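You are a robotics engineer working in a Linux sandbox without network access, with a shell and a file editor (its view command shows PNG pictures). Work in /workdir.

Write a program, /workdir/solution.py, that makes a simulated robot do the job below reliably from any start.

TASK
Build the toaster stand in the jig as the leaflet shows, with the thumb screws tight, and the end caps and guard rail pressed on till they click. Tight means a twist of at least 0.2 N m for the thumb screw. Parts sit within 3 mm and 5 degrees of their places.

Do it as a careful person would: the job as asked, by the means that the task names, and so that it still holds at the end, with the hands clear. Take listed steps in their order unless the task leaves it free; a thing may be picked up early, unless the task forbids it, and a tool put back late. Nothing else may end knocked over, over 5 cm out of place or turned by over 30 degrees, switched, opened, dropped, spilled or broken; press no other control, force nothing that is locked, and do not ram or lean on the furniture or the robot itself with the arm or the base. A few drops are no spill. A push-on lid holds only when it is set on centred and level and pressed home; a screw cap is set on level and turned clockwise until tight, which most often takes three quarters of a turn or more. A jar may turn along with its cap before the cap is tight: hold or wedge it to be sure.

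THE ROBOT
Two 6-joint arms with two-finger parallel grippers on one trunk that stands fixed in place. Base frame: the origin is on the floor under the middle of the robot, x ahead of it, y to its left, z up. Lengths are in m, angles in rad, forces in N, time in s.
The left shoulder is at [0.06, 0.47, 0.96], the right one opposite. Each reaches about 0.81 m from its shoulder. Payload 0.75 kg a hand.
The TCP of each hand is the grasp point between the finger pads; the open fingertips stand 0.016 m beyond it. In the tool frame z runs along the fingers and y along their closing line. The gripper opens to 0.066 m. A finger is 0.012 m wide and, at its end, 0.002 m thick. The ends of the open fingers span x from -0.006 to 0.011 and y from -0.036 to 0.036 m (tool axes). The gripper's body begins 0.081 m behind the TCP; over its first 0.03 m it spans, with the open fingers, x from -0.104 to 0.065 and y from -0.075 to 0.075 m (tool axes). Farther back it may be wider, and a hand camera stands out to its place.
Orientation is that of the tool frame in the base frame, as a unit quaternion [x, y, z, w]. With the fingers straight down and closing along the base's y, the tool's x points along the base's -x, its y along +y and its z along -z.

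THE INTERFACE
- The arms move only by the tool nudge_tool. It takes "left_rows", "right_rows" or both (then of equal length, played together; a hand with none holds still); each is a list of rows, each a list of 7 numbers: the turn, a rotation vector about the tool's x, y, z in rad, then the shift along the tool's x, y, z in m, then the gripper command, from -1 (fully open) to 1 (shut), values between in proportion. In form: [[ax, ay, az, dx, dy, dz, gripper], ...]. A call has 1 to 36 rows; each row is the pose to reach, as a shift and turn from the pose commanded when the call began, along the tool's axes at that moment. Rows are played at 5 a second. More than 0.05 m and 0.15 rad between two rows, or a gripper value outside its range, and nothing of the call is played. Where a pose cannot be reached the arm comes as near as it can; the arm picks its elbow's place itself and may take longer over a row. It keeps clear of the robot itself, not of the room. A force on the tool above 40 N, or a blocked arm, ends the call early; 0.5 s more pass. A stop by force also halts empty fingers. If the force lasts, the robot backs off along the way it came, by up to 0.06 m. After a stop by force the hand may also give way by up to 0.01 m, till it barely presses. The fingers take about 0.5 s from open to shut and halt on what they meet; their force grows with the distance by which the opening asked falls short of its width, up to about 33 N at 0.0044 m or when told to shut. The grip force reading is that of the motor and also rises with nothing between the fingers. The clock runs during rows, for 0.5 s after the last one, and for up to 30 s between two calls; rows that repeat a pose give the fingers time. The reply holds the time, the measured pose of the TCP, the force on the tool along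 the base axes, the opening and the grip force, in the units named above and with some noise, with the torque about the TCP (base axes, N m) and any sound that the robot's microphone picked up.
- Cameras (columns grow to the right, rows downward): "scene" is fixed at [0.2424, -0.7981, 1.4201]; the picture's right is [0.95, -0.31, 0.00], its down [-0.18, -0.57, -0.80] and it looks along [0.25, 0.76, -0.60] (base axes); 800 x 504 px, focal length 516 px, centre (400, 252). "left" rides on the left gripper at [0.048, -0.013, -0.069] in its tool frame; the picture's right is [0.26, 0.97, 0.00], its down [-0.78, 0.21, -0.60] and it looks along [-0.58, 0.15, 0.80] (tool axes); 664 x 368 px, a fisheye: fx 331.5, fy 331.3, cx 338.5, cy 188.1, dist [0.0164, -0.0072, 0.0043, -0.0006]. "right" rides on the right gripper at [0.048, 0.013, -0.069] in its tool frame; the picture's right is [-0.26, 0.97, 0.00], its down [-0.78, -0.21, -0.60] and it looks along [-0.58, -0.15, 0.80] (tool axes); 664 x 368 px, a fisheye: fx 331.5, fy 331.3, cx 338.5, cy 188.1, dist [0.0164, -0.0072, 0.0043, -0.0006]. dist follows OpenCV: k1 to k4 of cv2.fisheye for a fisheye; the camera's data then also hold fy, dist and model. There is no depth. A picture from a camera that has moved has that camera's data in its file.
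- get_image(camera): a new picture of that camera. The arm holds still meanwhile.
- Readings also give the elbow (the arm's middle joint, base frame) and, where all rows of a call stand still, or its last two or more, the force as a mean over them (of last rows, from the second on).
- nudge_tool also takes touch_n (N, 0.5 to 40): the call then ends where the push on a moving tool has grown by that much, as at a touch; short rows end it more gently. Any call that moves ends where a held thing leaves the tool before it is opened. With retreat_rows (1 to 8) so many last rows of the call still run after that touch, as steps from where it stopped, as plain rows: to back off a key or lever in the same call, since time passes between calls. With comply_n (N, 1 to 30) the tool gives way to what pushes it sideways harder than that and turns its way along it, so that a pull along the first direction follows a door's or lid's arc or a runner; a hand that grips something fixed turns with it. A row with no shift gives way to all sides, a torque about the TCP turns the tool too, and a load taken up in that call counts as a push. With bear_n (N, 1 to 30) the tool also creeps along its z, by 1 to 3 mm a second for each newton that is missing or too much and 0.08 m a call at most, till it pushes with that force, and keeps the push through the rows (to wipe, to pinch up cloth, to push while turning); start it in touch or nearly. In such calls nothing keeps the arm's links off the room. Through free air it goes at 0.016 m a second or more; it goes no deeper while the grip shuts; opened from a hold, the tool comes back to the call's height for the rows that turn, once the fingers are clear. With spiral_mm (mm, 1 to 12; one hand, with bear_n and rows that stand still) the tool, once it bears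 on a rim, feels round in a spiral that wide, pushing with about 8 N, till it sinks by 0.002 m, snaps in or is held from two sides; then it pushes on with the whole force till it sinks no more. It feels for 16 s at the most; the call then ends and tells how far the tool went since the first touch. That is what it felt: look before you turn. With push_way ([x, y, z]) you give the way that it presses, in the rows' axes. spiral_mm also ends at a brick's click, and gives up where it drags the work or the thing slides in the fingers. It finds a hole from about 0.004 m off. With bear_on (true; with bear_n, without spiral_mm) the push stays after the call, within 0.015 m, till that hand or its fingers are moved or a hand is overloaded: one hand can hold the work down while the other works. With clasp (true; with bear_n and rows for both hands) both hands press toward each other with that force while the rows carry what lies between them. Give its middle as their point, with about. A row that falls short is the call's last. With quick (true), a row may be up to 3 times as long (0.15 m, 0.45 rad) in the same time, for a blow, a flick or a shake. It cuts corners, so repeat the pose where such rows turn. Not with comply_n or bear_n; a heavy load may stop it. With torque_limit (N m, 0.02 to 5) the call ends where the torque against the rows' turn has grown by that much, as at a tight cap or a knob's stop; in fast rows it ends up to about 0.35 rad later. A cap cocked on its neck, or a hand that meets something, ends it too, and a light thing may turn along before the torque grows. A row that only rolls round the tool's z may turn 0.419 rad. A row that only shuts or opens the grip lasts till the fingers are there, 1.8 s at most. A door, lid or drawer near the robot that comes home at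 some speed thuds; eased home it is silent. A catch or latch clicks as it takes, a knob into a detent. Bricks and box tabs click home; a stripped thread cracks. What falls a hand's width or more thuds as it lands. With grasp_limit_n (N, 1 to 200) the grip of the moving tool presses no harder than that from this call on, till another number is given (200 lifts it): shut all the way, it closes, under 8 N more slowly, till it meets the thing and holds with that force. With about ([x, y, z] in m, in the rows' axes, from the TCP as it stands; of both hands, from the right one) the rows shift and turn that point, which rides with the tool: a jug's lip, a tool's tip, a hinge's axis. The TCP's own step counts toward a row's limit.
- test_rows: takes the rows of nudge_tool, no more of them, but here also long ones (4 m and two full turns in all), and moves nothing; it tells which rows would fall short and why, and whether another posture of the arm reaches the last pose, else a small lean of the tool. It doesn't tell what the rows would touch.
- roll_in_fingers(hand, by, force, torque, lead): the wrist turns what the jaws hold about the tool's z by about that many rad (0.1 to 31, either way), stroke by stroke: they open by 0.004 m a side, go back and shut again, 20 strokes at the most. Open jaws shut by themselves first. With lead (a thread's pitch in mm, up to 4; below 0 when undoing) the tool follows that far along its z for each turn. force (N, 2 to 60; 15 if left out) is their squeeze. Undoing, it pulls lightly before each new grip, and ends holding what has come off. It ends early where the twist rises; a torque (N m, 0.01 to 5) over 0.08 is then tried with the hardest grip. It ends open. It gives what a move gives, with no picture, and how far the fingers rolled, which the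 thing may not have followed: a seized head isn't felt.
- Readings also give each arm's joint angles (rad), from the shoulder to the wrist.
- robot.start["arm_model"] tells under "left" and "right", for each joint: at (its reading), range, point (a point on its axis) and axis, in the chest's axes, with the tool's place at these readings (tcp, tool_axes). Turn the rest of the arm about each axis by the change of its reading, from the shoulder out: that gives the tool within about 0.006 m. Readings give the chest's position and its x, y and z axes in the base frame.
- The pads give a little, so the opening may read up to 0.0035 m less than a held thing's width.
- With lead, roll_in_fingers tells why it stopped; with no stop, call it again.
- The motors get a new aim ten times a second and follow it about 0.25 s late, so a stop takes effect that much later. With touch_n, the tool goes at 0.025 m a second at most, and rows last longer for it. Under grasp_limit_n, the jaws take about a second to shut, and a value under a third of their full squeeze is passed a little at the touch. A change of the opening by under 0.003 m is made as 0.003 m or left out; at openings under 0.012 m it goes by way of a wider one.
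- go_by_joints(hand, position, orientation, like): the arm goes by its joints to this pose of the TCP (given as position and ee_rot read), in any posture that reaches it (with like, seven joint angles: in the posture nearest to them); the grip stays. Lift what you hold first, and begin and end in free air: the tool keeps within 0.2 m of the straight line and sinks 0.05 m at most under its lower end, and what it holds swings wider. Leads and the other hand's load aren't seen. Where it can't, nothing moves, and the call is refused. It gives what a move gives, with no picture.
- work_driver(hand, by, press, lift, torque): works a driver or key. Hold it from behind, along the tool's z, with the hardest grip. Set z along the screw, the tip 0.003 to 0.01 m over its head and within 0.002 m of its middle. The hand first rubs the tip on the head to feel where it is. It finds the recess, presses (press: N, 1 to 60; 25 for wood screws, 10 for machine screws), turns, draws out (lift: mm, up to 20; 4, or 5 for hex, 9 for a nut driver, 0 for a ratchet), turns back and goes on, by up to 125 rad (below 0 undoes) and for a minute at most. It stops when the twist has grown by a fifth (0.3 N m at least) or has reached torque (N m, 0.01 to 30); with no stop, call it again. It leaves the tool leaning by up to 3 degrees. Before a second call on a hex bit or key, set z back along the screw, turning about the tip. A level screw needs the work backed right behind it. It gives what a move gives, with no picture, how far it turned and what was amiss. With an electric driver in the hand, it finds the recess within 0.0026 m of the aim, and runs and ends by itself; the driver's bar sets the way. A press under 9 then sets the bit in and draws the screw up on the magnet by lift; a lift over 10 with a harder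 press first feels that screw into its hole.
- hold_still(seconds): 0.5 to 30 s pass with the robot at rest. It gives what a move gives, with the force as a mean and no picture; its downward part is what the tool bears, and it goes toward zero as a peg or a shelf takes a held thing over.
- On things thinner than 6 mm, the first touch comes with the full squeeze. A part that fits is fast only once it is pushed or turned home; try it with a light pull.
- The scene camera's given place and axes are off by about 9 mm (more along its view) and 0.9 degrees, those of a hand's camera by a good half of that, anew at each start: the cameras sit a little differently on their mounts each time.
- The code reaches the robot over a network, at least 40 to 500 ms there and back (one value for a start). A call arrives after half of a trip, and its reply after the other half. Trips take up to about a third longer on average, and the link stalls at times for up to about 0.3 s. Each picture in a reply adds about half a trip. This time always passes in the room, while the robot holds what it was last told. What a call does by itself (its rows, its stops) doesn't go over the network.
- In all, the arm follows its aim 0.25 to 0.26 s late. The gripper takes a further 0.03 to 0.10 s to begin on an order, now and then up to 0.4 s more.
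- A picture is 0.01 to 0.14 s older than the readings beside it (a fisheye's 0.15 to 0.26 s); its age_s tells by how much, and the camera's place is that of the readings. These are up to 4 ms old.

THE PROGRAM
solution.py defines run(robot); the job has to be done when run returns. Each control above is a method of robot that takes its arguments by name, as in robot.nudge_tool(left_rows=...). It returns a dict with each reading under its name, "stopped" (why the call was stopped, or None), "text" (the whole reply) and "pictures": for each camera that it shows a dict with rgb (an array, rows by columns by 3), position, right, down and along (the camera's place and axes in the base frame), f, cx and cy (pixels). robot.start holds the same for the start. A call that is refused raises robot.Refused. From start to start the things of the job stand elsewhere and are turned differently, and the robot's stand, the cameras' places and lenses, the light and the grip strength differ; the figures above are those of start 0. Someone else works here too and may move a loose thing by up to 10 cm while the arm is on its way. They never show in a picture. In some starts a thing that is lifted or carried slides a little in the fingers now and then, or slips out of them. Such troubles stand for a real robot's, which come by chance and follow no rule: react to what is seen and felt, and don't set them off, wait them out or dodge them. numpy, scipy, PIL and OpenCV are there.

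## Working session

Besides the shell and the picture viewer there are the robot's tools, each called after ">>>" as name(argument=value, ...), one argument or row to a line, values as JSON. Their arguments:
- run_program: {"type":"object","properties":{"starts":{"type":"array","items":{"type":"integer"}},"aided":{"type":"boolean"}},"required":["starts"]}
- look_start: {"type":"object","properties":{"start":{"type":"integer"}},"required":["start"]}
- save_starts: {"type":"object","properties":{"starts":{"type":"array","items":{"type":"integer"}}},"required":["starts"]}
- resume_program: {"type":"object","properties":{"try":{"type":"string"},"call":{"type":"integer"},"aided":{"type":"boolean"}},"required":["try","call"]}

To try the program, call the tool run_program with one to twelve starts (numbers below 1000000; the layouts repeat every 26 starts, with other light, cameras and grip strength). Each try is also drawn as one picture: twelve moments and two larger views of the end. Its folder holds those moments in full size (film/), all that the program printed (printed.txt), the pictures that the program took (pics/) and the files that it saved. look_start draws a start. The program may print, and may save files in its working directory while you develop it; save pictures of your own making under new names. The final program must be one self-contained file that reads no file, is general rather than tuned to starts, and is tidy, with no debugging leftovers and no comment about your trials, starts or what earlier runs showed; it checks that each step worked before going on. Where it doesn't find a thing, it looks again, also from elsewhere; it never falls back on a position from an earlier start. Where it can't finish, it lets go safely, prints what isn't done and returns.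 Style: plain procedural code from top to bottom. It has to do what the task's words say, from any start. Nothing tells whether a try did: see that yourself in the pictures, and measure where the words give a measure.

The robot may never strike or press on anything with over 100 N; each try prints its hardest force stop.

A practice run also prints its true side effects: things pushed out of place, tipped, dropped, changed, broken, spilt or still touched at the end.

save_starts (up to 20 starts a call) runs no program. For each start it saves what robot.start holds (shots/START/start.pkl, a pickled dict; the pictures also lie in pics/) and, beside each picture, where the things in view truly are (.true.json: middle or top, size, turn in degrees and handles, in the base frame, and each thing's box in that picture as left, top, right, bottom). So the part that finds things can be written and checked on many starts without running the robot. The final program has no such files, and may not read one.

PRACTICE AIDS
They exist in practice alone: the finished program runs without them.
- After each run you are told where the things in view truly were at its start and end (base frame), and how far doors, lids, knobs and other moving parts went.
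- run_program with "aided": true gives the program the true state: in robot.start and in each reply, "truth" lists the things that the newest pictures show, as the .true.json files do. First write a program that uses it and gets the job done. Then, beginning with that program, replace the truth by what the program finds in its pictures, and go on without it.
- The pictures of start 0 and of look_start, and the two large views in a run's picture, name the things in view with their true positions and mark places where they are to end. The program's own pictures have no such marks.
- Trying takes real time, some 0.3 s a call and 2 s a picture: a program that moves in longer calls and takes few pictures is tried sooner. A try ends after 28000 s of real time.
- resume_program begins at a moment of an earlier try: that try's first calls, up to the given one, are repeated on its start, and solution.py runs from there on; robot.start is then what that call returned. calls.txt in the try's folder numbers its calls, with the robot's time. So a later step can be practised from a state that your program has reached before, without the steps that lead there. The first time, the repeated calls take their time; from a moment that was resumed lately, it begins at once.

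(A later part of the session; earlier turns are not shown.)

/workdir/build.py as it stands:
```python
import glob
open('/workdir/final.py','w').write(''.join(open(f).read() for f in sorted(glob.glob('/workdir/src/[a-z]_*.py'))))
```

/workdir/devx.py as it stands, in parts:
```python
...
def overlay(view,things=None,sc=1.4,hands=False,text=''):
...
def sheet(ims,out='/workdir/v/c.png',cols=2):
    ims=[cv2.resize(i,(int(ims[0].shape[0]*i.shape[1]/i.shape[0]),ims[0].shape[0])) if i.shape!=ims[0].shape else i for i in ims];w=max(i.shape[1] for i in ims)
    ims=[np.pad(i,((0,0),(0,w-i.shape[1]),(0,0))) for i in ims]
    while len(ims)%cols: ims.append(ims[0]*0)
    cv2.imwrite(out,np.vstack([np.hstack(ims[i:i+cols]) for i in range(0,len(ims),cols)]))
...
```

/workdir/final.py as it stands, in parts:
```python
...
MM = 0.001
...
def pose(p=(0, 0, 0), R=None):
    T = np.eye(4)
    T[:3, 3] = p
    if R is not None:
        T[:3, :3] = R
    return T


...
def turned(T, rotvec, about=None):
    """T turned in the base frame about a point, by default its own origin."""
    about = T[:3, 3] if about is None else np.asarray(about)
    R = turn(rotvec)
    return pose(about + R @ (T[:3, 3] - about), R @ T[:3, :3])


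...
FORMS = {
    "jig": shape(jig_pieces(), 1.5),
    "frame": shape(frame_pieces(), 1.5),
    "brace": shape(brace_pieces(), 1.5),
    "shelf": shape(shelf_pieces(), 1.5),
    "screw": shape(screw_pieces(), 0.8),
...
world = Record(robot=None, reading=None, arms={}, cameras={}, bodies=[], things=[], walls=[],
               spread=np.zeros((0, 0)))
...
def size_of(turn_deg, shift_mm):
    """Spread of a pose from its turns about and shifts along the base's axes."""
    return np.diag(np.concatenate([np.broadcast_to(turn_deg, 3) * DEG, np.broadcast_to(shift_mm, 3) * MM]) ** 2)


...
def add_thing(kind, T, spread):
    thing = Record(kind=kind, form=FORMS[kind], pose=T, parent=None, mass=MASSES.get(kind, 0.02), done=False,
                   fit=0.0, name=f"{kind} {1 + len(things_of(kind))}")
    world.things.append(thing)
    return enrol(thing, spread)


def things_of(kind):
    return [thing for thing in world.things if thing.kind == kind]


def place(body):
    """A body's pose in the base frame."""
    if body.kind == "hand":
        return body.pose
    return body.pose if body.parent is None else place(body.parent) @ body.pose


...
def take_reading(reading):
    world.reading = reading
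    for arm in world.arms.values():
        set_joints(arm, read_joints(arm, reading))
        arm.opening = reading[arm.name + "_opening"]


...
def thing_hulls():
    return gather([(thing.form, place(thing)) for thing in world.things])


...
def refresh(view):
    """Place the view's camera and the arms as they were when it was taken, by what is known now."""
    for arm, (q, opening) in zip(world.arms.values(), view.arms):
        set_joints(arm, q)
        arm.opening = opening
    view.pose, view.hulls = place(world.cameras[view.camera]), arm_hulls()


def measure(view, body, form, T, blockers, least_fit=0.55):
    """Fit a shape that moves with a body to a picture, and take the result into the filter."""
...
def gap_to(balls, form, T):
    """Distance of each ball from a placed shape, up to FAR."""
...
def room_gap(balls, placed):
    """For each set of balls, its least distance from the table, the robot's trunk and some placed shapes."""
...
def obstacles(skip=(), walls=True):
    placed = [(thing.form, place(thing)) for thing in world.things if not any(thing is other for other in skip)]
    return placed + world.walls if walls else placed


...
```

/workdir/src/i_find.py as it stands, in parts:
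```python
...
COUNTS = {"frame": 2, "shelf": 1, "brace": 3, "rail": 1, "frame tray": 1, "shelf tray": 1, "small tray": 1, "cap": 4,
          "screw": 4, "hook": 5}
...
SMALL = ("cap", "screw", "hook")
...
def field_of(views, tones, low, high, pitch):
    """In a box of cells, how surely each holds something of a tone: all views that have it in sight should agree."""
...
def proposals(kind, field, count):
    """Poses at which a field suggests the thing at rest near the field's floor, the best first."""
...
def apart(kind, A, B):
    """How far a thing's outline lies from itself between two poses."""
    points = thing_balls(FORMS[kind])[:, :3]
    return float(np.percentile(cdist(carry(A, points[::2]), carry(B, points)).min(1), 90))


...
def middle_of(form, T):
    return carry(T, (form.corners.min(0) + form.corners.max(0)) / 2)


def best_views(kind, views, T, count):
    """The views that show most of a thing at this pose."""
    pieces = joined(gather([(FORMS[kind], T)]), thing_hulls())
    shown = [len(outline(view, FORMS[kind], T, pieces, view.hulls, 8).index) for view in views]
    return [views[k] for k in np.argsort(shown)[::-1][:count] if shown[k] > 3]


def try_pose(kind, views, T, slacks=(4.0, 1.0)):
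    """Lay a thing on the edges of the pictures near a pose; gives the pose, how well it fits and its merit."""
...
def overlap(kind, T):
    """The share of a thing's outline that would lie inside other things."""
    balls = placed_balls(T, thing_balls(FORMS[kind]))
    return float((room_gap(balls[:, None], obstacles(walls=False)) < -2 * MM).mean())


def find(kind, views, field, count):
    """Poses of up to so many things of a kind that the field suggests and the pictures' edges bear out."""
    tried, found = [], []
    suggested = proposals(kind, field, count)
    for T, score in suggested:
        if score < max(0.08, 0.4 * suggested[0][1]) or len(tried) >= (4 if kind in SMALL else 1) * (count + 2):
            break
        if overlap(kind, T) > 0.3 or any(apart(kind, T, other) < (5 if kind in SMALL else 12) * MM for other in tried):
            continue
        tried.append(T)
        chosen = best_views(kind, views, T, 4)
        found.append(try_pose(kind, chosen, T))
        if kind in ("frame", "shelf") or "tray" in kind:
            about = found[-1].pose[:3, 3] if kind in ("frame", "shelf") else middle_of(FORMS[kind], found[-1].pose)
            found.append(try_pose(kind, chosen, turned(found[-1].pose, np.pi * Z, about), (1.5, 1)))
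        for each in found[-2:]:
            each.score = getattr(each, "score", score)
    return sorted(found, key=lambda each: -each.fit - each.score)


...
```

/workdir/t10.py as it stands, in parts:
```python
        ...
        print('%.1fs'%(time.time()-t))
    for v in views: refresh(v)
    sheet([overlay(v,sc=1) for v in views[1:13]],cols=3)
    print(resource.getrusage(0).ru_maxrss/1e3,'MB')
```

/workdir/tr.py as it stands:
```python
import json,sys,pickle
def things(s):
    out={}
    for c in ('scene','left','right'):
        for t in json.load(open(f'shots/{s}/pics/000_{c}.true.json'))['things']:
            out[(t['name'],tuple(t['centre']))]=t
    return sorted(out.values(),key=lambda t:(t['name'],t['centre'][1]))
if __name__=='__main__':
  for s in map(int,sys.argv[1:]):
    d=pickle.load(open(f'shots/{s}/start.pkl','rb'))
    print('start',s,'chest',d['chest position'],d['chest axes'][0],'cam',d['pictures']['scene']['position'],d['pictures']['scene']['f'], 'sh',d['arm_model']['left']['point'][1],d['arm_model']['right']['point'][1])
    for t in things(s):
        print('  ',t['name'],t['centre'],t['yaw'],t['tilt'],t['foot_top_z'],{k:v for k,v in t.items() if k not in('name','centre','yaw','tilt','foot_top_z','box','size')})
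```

```bash
cd /workdir && python - <<'E'
p='src/i_find.py';s=open(p).read()
s=s[:s.index('def find(kind')]+'''def candidates(kind, views, field, tried, count):
    """New poses that the field suggests for a thing, laid on the pictures' edges; the best first."""
    found, suggested = [], proposals(kind, field, count)
    for T, score in suggested:
        if score < max(0.08, 0.4 * suggested[0][1]) or len(found) >= (4 if kind in ("hook", "screw") else 1) * (count + 1):
            break
        if any(apart(kind, T, other) < (4 if kind in SMALL else 12) * MM for other in tried) or overlap(kind, T) > 0.3:
            continue
        tried.append(T)
        chosen = best_views(kind, views, T, 4)
        laid = [try_pose(kind, chosen, T)]
        if kind in ("frame", "shelf") or "tray" in kind:
            about = middle_of(FORMS[kind], laid[0].pose) if "tray" in kind else laid[0].pose[:3, 3]
            laid.append(try_pose(kind, chosen, turned(laid[0].pose, np.pi * Z, about), (1.5, 1)))
        found.append(max(laid, key=lambda each: each.merit))
        found[-1].score = score
    return sorted(found, key=lambda each: -each.fit - 0.5 * each.score)


def blank(field, thing):
    """Take a found thing out of a field."""
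    hot = np.flatnonzero(np.maximum.reduce(list(field.values.values())) > 0.15)
    z, x, y = np.unravel_index(hot, next(iter(field.values.values())).shape)
    balls = np.column_stack([field.low + field.pitch * np.column_stack([x, y, z]), 0 * x])
    for part in np.array_split(np.arange(len(hot)), len(hot) // 20000 + 1):
        inside = hot[part][gap_to(balls[part], thing.form, place(thing)) < 1.5 * field.pitch]
        for values in field.values.values():
            values.ravel()[inside] = 0.1


def take_in(kind, views, field):
    """Add the missing things of a kind to what is known, as far as they are found."""
    tried = []
    for _ in range(COUNTS[kind] + 1):
        missing = COUNTS[kind] - len(things_of(kind))
        found = candidates(kind, views, field, tried, missing) if missing else []
        for each in found:
            good = each.fit > max(0.6, found[0].fit - 0.12) and overlap(kind, each.pose) < 0.15
            good &= len(things_of(kind)) < COUNTS[kind]
            if DEBUG: DEBUG(kind, each, good)
            if good:
                level = 3 if kind in SMALL else 1 if kind == "brace" else 0.3
                thing = add_thing(kind, each.pose, size_of((level, level, 3 if kind in SMALL else 1), 2))
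                for view in best_views(kind, views, each.pose, 4):
                    measure(view, thing, thing.form, place(thing), thing_hulls())
                take_reading(world.reading)
                blank(field, thing)
                tried = []
        if missing == COUNTS[kind] - len(things_of(kind)):
            break
DEBUG = None
'''
s=s.replace('''    return float((room_gap(balls[:, None], obstacles(walls=False)) < -2 * MM).mean())''','''    gaps = [gap_to(balls, thing.form, place(thing)) - (4 if thing.kind == kind else -2) * MM for thing in world.things]
    return float((np.min(gaps, 0) < 0).mean())''')
open(p,'w').write(s)
p='t10.py';s=open(p).read()
s=s.replace('''    for v in views: refresh(v)
    sheet([overlay(v,sc=1) for v in views[1:13]],cols=3)''','''    close=views[14:]
    for kinds,tones in ((('cap','screw'),('teal','brass','steel')),(('hook',),('white','steel'))):
        F=field_of(close+wide,tones,(J[0]-.3,J[1]-.25,.742),(J[0]-.06,J[1]+.25,.83),.0025);print('field %.1fs'%(time.time()-t))
        if 'hook' in kinds: cv2.imwrite('v/d.png',cv2.resize(np.vstack([np.hstack([(F.values[k][a:b].max(0)*255).astype(np.uint8)[::-1,::-1] for k in tones]) for a,b in((0,10),(10,30))]),None,fx=4,fy=4))
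        for k in kinds: take_in(k,close+wide,F)
        print('%.1fs'%(time.time()-t))
    print([(k,len(things_of(k))) for k in COUNTS if len(things_of(k))!=COUNTS[k]])
    for v in views: refresh(v)
    sheet([overlay(v,sc=1.4) for v in close],cols=2)''')
open(p,'w').write(s)
E
python build.py; python t10.py 011_start9 -v | sed -n '/field/,$p'
```

```text
field 17.8s
   * cap [ 303.4 -156.1  758.6] yaw 92 tilt 2 fit 0.80 score 0.71 merit 65 err 84.1
     cap [ 302.8 -156.5  756.8] yaw 10 tilt 81 fit 0.78 score 0.75 merit 43 err 84.5
     cap [ 303.1 -156.3  757.6] yaw -174 tilt 100 fit 0.74 score 0.71 merit 39 err 84.3
     cap [ 300.7 -113.7  757.2] yaw -180 tilt 75 fit 0.68 score 0.74 merit 35 err 41.8
     cap [ 302.6 -114.8  756.7] yaw -97 tilt 86 fit 0.68 score 0.72 merit 32 err 42.8
   * cap [ 303.8 -198.2  757.3] yaw -2 tilt 99 fit 0.81 score 0.70 merit 45 err 126.2
     cap [ 301.1 -113.6  757. ] yaw -2 tilt 78 fit 0.77 score 0.72 merit 39 err 41.6
     cap [ 302.4 -114.6  758.5] yaw -91 tilt 76 fit 0.70 score 0.70 merit 28 err 42.6
     cap [ 302.  -114.1  757.3] yaw 83 tilt 80 fit 0.69 score 0.72 merit 34 err 42.1
   * cap [ 302.3 -114.   758.2] yaw 92 tilt 1 fit 0.87 score 0.70 merit 82 err 42.0
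     cap [ 301.4 -113.7  757.2] yaw -1 tilt 79 fit 0.74 score 0.73 merit 40 err 41.7
     cap [ 302.6 -115.1  756.1] yaw 21 tilt 91 fit 0.69 score 0.70 merit 33 err 43.2
     cap [300.3 -72.3 756.8] yaw 11 tilt 100 fit 0.71 score 0.67 merit 42 err 2.1
     cap [302.  -74.3 756.9] yaw 104 tilt 102 fit 0.59 score 0.65 merit 23 err 2.6
   * screw [291.1 -26.1 775.4] yaw -145 tilt 44 fit 0.75 score 0.35 merit 47 err 93.6
     screw [291.6 -22.7 775.9] yaw -26 tilt 45 fit 0.69 score 0.34 merit 43 err 90.2
   * screw [296.8  16.6 773. ] yaw 126 tilt 24 fit 0.66 score 0.35 merit 42 err 50.6
     screw [298.7 -33.9 775.2] yaw 128 tilt 42 fit 0.61 score 0.37 merit 33 err 101.1
     screw [292.5 -19.6 775.8] yaw -60 tilt 47 fit 0.60 score 0.35 merit 31 err 87.1
     screw [291.8 -33.4 779.5] yaw -145 tilt 65 fit 0.58 score 0.34 merit 30 err 101.1
     screw [300.9 -25.9 799. ] yaw 49 tilt 173 fit 0.56 score 0.37 merit 38 err 97.4
     screw [298.3  12.5 793.8] yaw 20 tilt 137 fit 0.57 score 0.35 merit 41 err 59.5
     screw [307.7 -26.  795.9] yaw 178 tilt 150 fit 0.55 score 0.36 merit 40 err 97.0
     screw [297.1 -35.2 785.9] yaw 77 tilt 121 fit 0.53 score 0.35 merit 28 err 103.4
     screw [304.4  64.8 793.7] yaw -79 tilt 144 fit 0.54 score 0.35 merit 38 err 24.4
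     screw [299.5 110.1 795.8] yaw 89 tilt 154 fit 0.54 score 0.34 merit 30 err 26.0
     screw [300.3  70.6 793.5] yaw 122 tilt 146 fit 0.52 score 0.36 merit 33 err 23.8
     screw [301.5  70.4 797.2] yaw 123 tilt 152 fit 0.52 score 0.36 merit 31 err 27.5
     screw [307.2 -28.2 796.1] yaw 79 tilt 151 fit 0.51 score 0.36 merit 21 err 99.0
     screw [306.6  19.7 795.9] yaw 44 tilt 145 fit 0.51 score 0.34 merit 33 err 54.5
     screw [304.1 -17.7 794.8] yaw 123 tilt 138 fit 0.50 score 0.35 merit 30 err 88.4
     screw [308.8 -34.3 790.3] yaw 77 tilt 118 fit 0.49 score 0.34 merit 25 err 103.8
     screw [301.2   7.2 788.3] yaw 30 tilt 104 fit 0.49 score 0.35 merit 21 err 62.6
     screw [303.2 -14.5 793.8] yaw -80 tilt 127 fit 0.48 score 0.36 merit 22 err 85.0
   * screw [296.5  68.1 770.7] yaw -117 tilt 6 fit 0.80 score 0.34 merit 58 err 2.9
   * screw [295.7 112.1 770.8] yaw -73 tilt 1 fit 0.78 score 0.34 merit 45 err 2.6
     screw [284.9 112.7 775. ] yaw 79 tilt 50 fit 0.70 score 0.33 merit 39 err 14.0
     screw [292.4 108.7 772.3] yaw 92 tilt 18 fit 0.68 score 0.33 merit 38 err 7.4
     screw [298.  115.4 771.6] yaw -54 tilt 13 fit 0.68 score 0.33 merit 38 err 2.9
     screw [300.   70.  794.9] yaw 155 tilt 152 fit 0.56 score 0.36 merit 39 err 25.1
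     screw [295.8 112.  798.1] yaw -49 tilt 179 fit 0.54 score 0.34 merit 33 err 28.3
     screw [298.7 107.7 791.6] yaw 35 tilt 140 fit 0.53 score 0.34 merit 30 err 22.2
     screw [298.6  57.7 794.3] yaw -124 tilt 141 fit 0.51 score 0.33 merit 28 err 26.0
     screw [300.3 115.7 798. ] yaw -27 tilt 155 fit 0.47 score 0.33 merit 17 err 28.3
     screw [292.6 115.6 795.9] yaw -16 tilt 161 fit 0.47 score 0.33 merit 15 err 26.6
     screw [291.1 119.  794.9] yaw -27 tilt 146 fit 0.46 score 0.33 merit 11 err 26.6
40.5s
field 44.3s
   * hook [ 350.5 -170.1  754. ] yaw -178 tilt 82 fit 0.86 score 0.34 merit 140 err 0.5
   * hook [335.7 -19.  757.2] yaw 84 tilt 89 fit 0.81 score 0.44 merit 149 err 2.6
     hook [ 350.6 -170.1  754.5] yaw -178 tilt 82 fit 0.79 score 0.47 merit 120 err 0.7
     hook [ 350.5 -170.1  754.7] yaw -178 tilt 83 fit 0.78 score 0.42 merit 117 err 0.9
     hook [336.  -18.7 756.1] yaw 85 tilt 89 fit 0.79 score 0.40 merit 137 err 1.6
     hook [ 350.2 -170.3  754.4] yaw -179 tilt 82 fit 0.79 score 0.38 merit 115 err 0.9
     hook [336.3 -18.4 754.8] yaw 85 tilt 85 fit 0.79 score 0.36 merit 138 err 1.0
     hook [336.4 -18.4 757.4] yaw 76 tilt 76 fit 0.67 score 0.40 merit 89 err 2.6
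     hook [336.4 -18.3 757.7] yaw 75 tilt 75 fit 0.67 score 0.38 merit 90 err 2.8
     hook [335.4 -17.7 754.2] yaw 84 tilt 92 fit 0.68 score 0.34 merit 85 err 2.2
     hook [ 349. -170.  750.] yaw -173 tilt 86 fit 0.67 score 0.35 merit 77 err 4.5
     hook [336.4 -18.4 757.6] yaw 75 tilt 75 fit 0.66 score 0.35 merit 85 err 2.7
     hook [ 347.9 -170.9  758.3] yaw 162 tilt 73 fit 0.59 score 0.37 merit 57 err 5.4
     hook [335.3 -12.6 761.7] yaw -50 tilt 78 fit 0.59 score 0.36 merit 63 err 9.4
     hook [335.4 -12.7 761.6] yaw -51 tilt 79 fit 0.59 score 0.33 merit 62 err 9.3
     hook [ 349.9 -169.8  765.1] yaw -179 tilt 114 fit 0.59 score 0.32 merit 75 err 11.1
     hook [337.7 -12.9 759.1] yaw -40 tilt 62 fit 0.57 score 0.32 merit 49 err 7.4
     hook [ 352.4 -141.5  788.7] yaw 12 tilt 21 fit 0.56 score 0.32 merit 55 err 10.1
     hook [336.4 -12.2 762.3] yaw -60 tilt 71 fit 0.54 score 0.34 merit 48 err 10.0
     hook [337.5 -12.5 758.7] yaw -47 tilt 60 fit 0.53 score 0.35 merit 35 err 7.5
     hook [335.2  -7.  750.8] yaw -86 tilt 85 fit 0.51 score 0.34 merit 30 err 12.8
     hook [ 340.4 -171.4  753.8] yaw 21 tilt 83 fit 0.52 score 0.32 merit 39 err 10.7
     hook [335.8 -12.4 756.7] yaw -62 tilt 79 fit 0.46 score 0.32 merit 22 err 6.9
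     hook [336.   -9.1 761.8] yaw -69 tilt 81 fit 0.45 score 0.34 merit 19 err 12.1
   * hook [ 380.8 -133.8  786.7] yaw -173 tilt 10 fit 0.63 score 0.30 merit 52 err 20.7
     hook [ 356.5 -142.8  786.1] yaw 7 tilt 11 fit 0.60 score 0.30 merit 52 err 6.3
     hook [ 368.1 -137.3  783.3] yaw -169 tilt 23 fit 0.59 score 0.29 merit 51 err 7.4
     hook [ 353.2 -141.3  788.1] yaw 9 tilt 19 fit 0.59 score 0.29 merit 63 err 9.1
     hook [ 362.1 -158.1  799.8] yaw 4 tilt 77 fit 0.57 score 0.30 merit 73 err 24.9
     hook [ 362.7 -157.4  798.8] yaw 3 tilt 69 fit 0.57 score 0.29 merit 65 err 23.7
     hook [ 383.4 -131.6  790. ] yaw -176 tilt 20 fit 0.56 score 0.29 merit 36 err 24.4
     hook [ 381.8 -132.2  788.2] yaw -167 tilt 14 fit 0.55 score 0.29 merit 33 err 22.3
     hook [ 362.  -154.2  791.6] yaw -5 tilt 53 fit 0.53 score 0.31 merit 37 err 17.0
     hook [ 364.6 -138.9  784.9] yaw -165 tilt 32 fit 0.52 score 0.30 merit 34 err 3.7
     hook [ 385.  -130.8  792.1] yaw -160 tilt 24 fit 0.51 score 0.29 merit 24 err 26.6
     hook [ 355.  -147.4  795.3] yaw -0 tilt 32 fit 0.50 score 0.30 merit 34 err 15.3
     hook [ 385.1 -126.   792.3] yaw 175 tilt 40 fit 0.48 score 0.29 merit 30 err 28.6
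     hook [ 354.6 -147.   788.6] yaw -1 tilt 25 fit 0.47 score 0.31 merit 21 err 11.2
     hook [ 353.8 -133.1  792.5] yaw -62 tilt 33 fit 0.47 score 0.30 merit 27 err 12.6
     hook [ 351.4 -128.7  797.3] yaw -64 tilt 45 fit 0.45 score 0.29 merit 18 err 19.4
   * hook [376.2 118.  755.8] yaw 86 tilt 107 fit 0.77 score 0.28 merit 151 err 2.6
     hook [376.3 118.1 755.9] yaw 86 tilt 108 fit 0.77 score 0.26 merit 149 err 2.5
     hook [ 464.6 -210.   758. ] yaw -54 tilt 78 fit 0.44 score 0.26 merit 11 err 120.5
     hook [ 484.3 -208.1  779.8] yaw 176 tilt 177 fit 0.41 score 0.27 merit 3 err 141.1
     hook [ 483.4 -189.   755.2] yaw -175 tilt 57 fit 0.40 score 0.28 merit 1 err 133.8
     hook [ 481.4 -197.4  781.2] yaw 179 tilt 162 fit 0.40 score 0.26 merit 1 err 133.8
     hook [ 469.9 -204.1  769.1] yaw -134 tilt 91 fit 0.38 score 0.26 merit -6 err 124.6
     hook [ 255.5 -216.   752.2] yaw -103 tilt 64 fit 0.34 score 0.26 merit -13 err 106.0
     hook [ 255.1 -263.5  763.8] yaw 88 tilt 54 fit 0.33 score 0.28 merit -17 err 134.3
     hook [ 484.  -201.6  781.3] yaw 160 tilt 153 fit 0.33 score 0.27 merit -25 err 138.0
     hook [ 255.9 -259.6  765.5] yaw 81 tilt 59 fit 0.31 score 0.27 merit -22 err 131.2
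     hook [ 259.3 -254.7  763.5] yaw 76 tilt 60 fit 0.30 score 0.27 merit -25 err 125.2
     hook [ 487.6 -195.1  781.7] yaw -176 tilt 137 fit 0.41 score 0.26 merit 2 err 138.5
     hook [ 261.5 -261.2  787. ] yaw -104 tilt 117 fit 0.39 score 0.27 merit -4 err 132.0
     hook [ 260.1 -266.9  784.1] yaw -90 tilt 119 fit 0.38 score 0.27 merit -7 err 136.2
     hook [ 256.4 -236.3  753.2] yaw -99 tilt 56 fit 0.37 score 0.27 merit -7 err 115.5
     hook [ 474.7 -189.4  758.2] yaw -154 tilt 84 fit 0.37 score 0.26 merit -8 err 125.3
     hook [ 255.1 -243.   761. ] yaw -93 tilt 43 fit 0.36 score 0.27 merit -9 err 120.7
     hook [ 476.9 -186.2  760.6] yaw -137 tilt 105 fit 0.34 score 0.26 merit -17 err 127.1
     hook [ 257.8 -262.3  751.3] yaw -73 tilt 109 fit 0.30 score 0.27 merit -23 err 131.2
74.1s
[('brace', 2), ('cap', 3), ('hook', 4)]
280.364 MB
```

View /workdir/v/c.png

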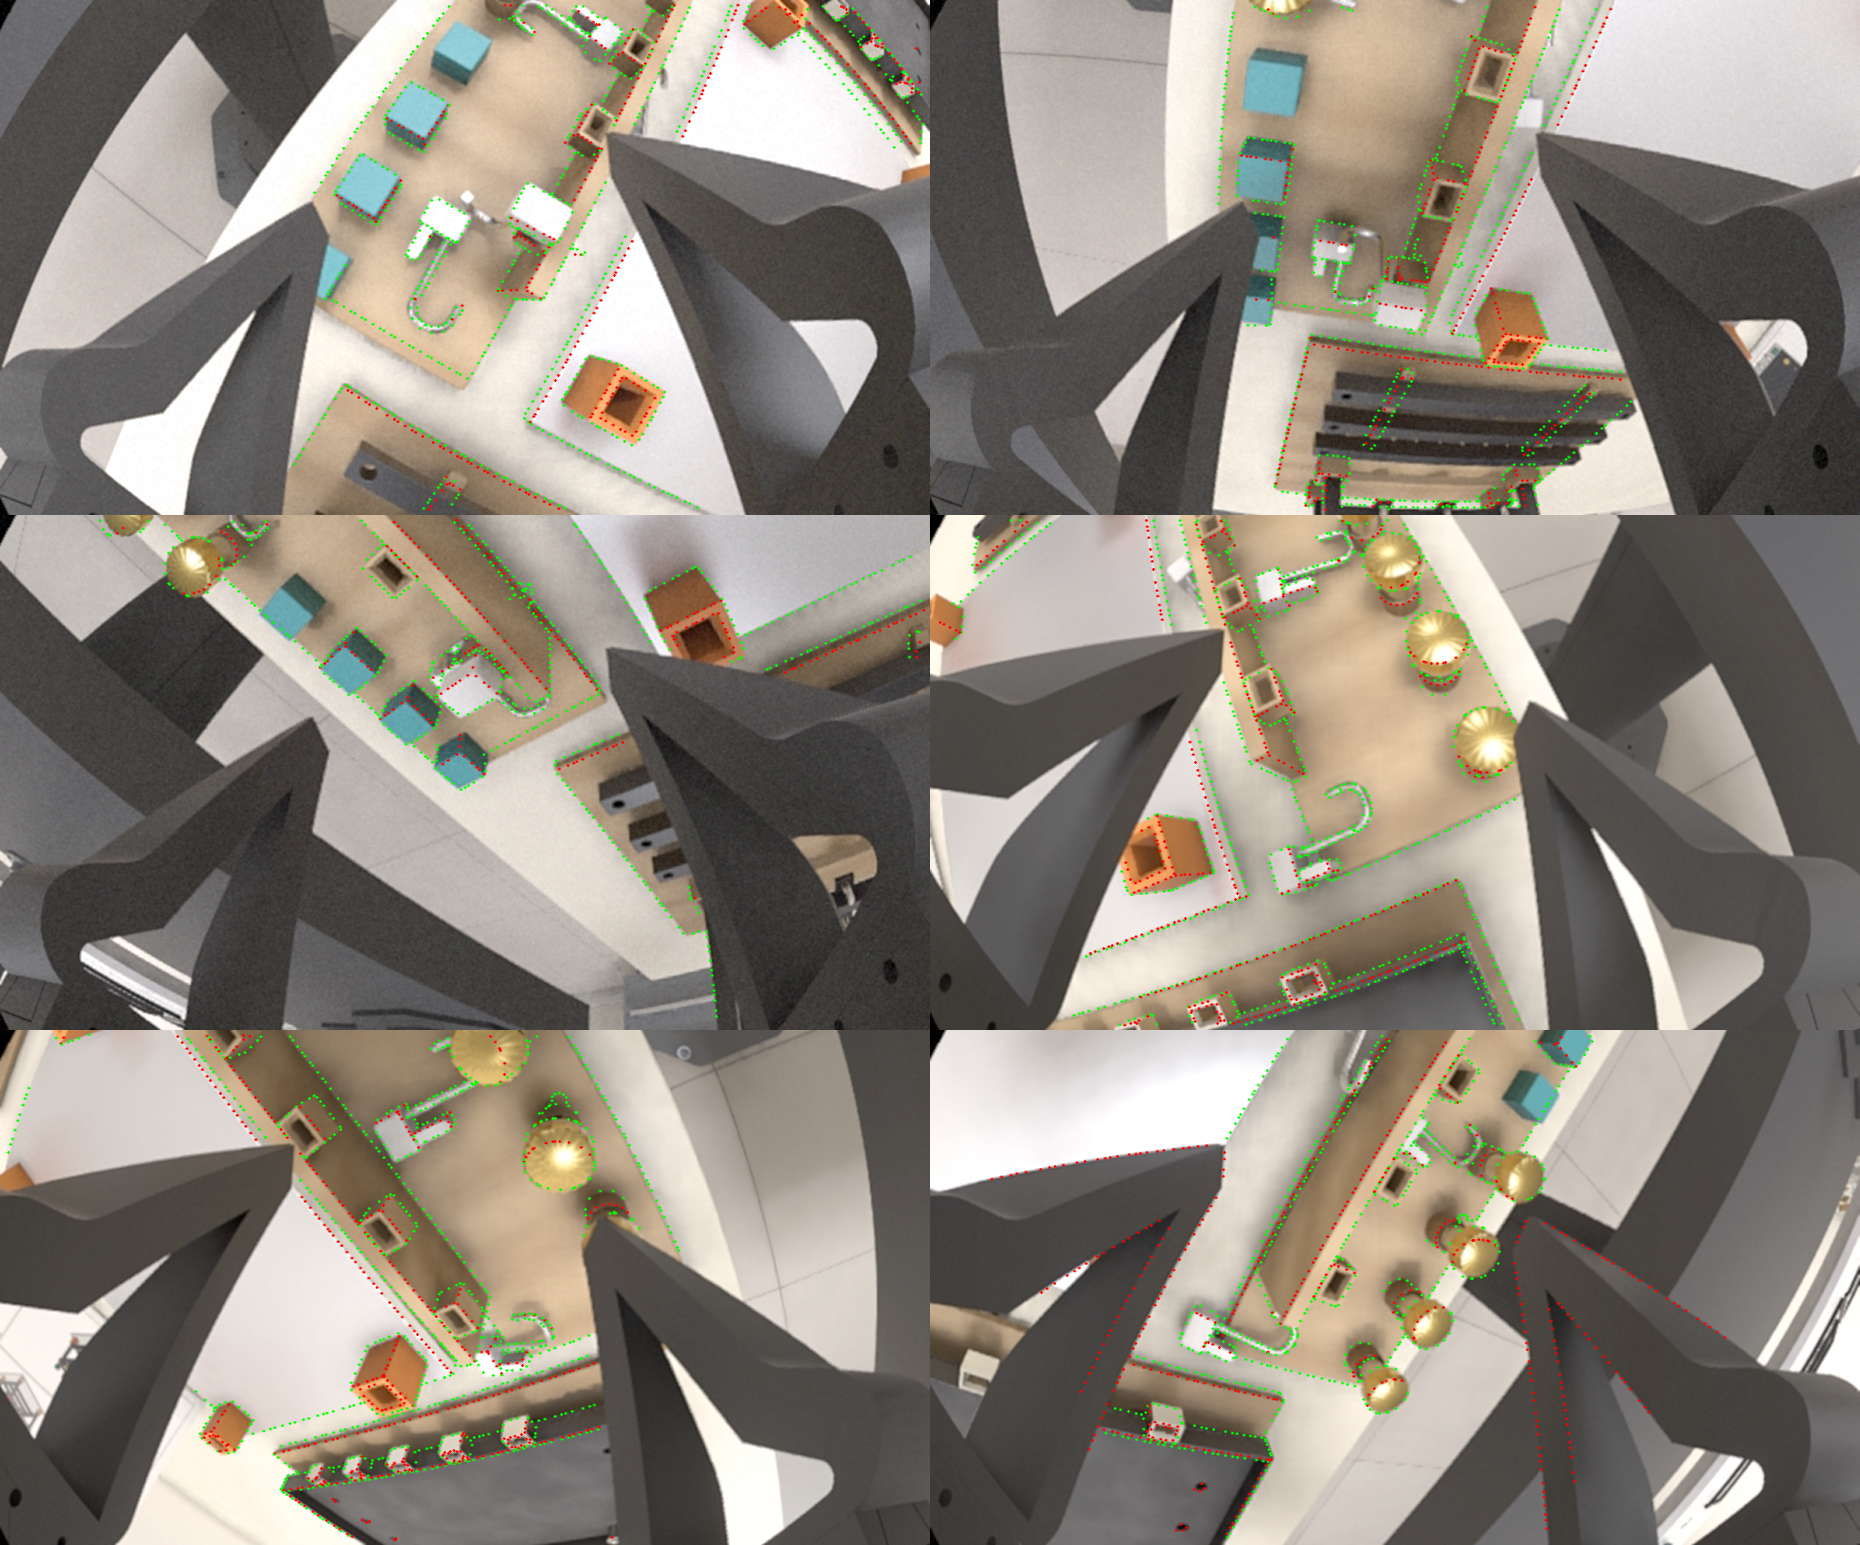

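View /workdir/v/d.png

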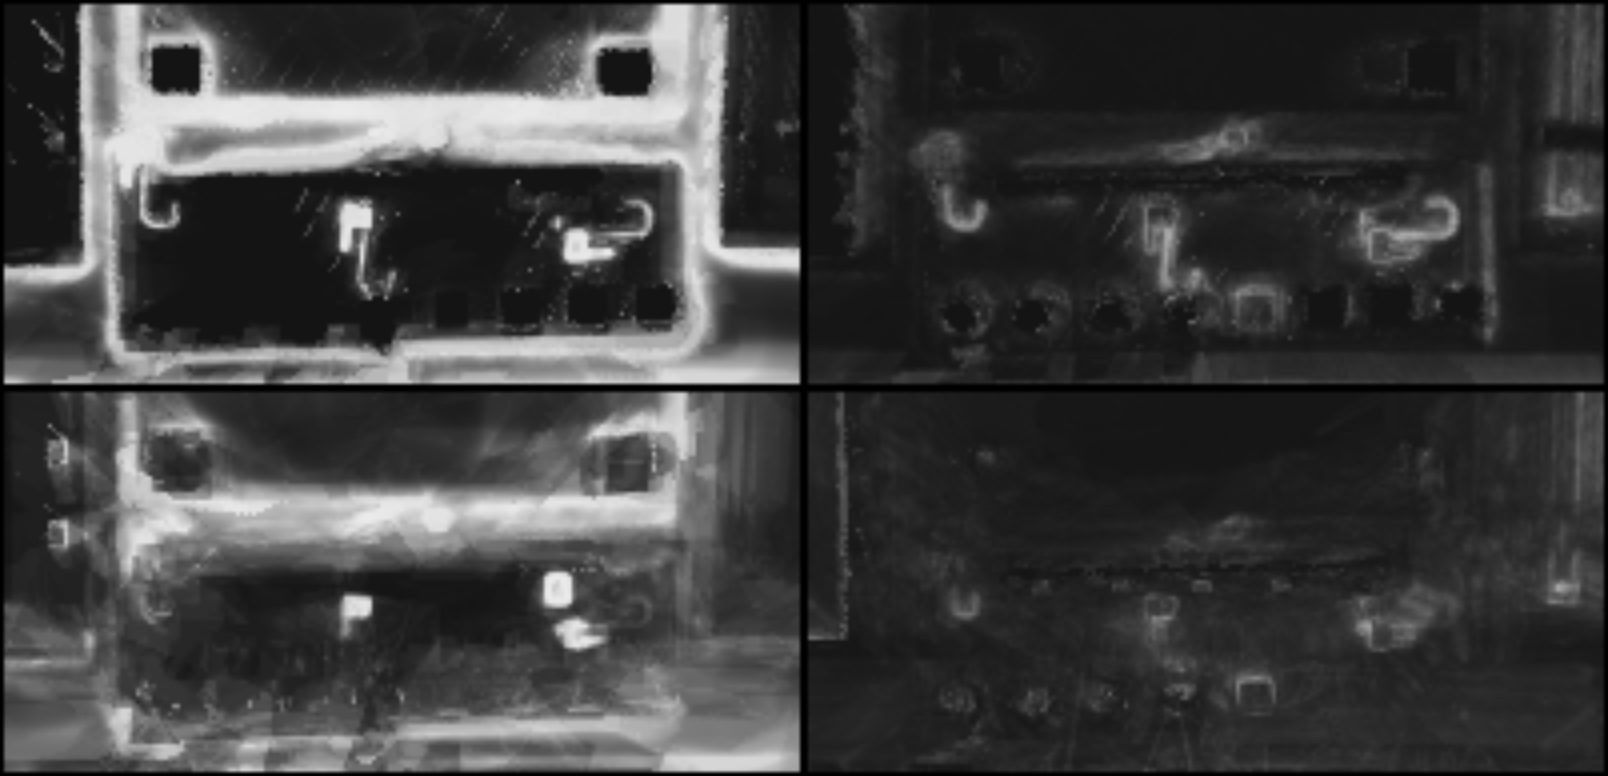

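```bash
cd /workdir && python - <<'E'
from tr import things
for s in range(26):
    ts=things(s);j=[t for t in ts if t['name']=='assembly jig'][0]['centre']
    f=lambda t:'(%d,%d,%d y%d t%d)'%((t['centre'][0]-j[0])*1000,(t['centre'][1]-j[1])*1000,t['centre'][2]*1000-740,t['yaw'],t['tilt'])
    print(s,'CAP',*[f(t) for t in ts if t['name']=='end cap' and (t['tilt']>3 or t['centre'][0]-j[0]>-.215)],'SCR',*[f(t) for t in ts if t['name']=='thumb screw' and (t['tilt']>3 or t['centre'][2]<.768)],'HK',*[f(t) for t in ts if t['name']=='utensil hook' and t['tilt']>5])
E
```

```text
0 CAP (-196,8,18 y35 t0) SCR (-190,187,23 y87 t159) HK (-166,-148,14 y140 t82) (-208,80,14 y84 t83) (-189,134,14 y-103 t83)
1 CAP SCR HK (-177,-154,14 y-64 t83) (-201,-90,14 y75 t83) (-199,46,14 y-161 t83) (-209,110,14 y-98 t83) (-153,159,9 y-179 t90)
2 CAP SCR (-203,57,18 y95 t69) (-260,158,18 y-127 t69) HK (-167,-172,14 y125 t83) (-206,-86,14 y69 t83) (-205,-19,14 y111 t83) (-216,124,14 y-34 t83) (-173,155,14 y-173 t82)
3 CAP SCR (-226,145,18 y-167 t69) HK (-176,-164,12 y159 t90) (-221,-114,14 y-134 t83) (-223,-61,14 y133 t83) (-223,77,14 y-180 t83)
4 CAP SCR (-260,88,17 y134 t104) (-232,130,18 y6 t69) HK (-179,-136,14 y101 t83) (-196,147,14 y68 t83)
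5 CAP SCR (-271,133,15 y129 t98) (-174,158,18 y12 t69) HK (-157,-139,25 y53 t80) (-202,-103,14 y-164 t83) (-199,48,14 y82 t83) (-268,162,20 y-150 t38) (-242,184,16 y-65 t81)
6 CAP SCR (-276,124,9 y23 t69) HK (-176,-156,14 y123 t83) (-198,-35,14 y17 t83) (-201,73,14 y-6 t83)
7 CAP SCR HK (-184,-80,14 y-102 t83) (-179,45,44 y37 t7) (-190,149,14 y150 t83)
8 CAP SCR (-222,128,18 y76 t69) HK (-191,-141,14 y-39 t83) (-183,6,14 y-131 t83) (-188,138,14 y93 t83)
9 CAP SCR HK (-202,-130,14 y92 t83) (-151,2,16 y-165 t80) (-216,21,15 y-6 t87) (-175,158,14 y156 t106)
10 CAP SCR (-268,109,18 y-128 t109) (-245,187,9 y61 t69) HK (-180,-163,14 y101 t82) (-194,12,14 y81 t83) (-180,138,14 y161 t83)
11 CAP SCR HK (-180,-146,14 y66 t83) (-178,-57,44 y34 t6) (-186,1,14 y-140 t83) (-181,68,14 y-111 t83)
12 CAP SCR (-197,137,18 y-43 t69) HK (-191,-164,14 y119 t82) (-208,-21,14 y35 t83) (-133,-13,28 y-5 t180) (-134,87,28 y-104 t180)
13 CAP SCR (-265,133,16 y117 t100) (-206,160,18 y-97 t69) HK (-203,-164,14 y111 t82) (-190,-49,14 y-88 t83) (-186,4,14 y79 t83) (-193,84,14 y-153 t83)
14 CAP SCR (-279,99,14 y162 t51) HK (-195,-147,14 y93 t83)
15 CAP SCR (-252,192,13 y86 t90) HK (-196,-132,14 y167 t83) (-202,31,14 y179 t83) (-205,154,14 y35 t83)
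16 CAP SCR (-198,158,18 y-130 t69) HK (-155,-188,5 y169 t83) (-201,-112,14 y63 t83) (-196,-43,14 y11 t83) (-145,-4,28 y0 t180) (-269,110,12 y11 t78)
17 CAP SCR (-166,189,14 y107 t51) HK (-83,-177,28 y-88 t180) (-182,-143,14 y-83 t83) (-184,-77,25 y-22 t80) (-230,169,20 y-116 t119)
18 CAP SCR (-257,166,17 y134 t103) HK (-206,-135,14 y82 t83) (-200,-46,14 y48 t83) (-184,-1,44 y-174 t9) (-202,89,14 y7 t83) (-223,182,22 y-162 t103)
19 CAP SCR (-165,148,18 y12 t69) HK (-180,-169,9 y73 t91) (-207,-31,14 y9 t83)
20 CAP SCR HK (-154,-187,5 y173 t83) (-196,-119,14 y14 t83) (-206,66,14 y11 t83) (-159,150,14 y-148 t82)
21 CAP SCR (-294,110,19 y-154 t180) (-202,137,18 y-107 t69) HK (-207,-157,14 y173 t83) (-203,-58,14 y86 t83)
22 CAP SCR (-260,172,17 y114 t105) HK (-174,-174,14 y90 t106) (-206,-74,14 y99 t83) (-181,143,14 y-104 t83)
23 CAP (-196,-11,18 y115 t0) SCR (-212,112,18 y136 t69) (-271,151,15 y-136 t97) HK (-184,-102,14 y-117 t83) (-136,-55,28 y-9 t180) (-195,23,14 y172 t83) (-147,151,28 y160 t180) (-194,167,14 y-27 t83)
24 CAP SCR (-195,32,18 y-122 t69) (-228,196,9 y94 t69) HK (-156,-158,13 y-33 t79) (-188,-79,14 y-132 t83) (-206,99,14 y-119 t83) (-155,165,15 y0 t83)
25 CAP SCR HK (-180,157,14 y-101 t82)
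```

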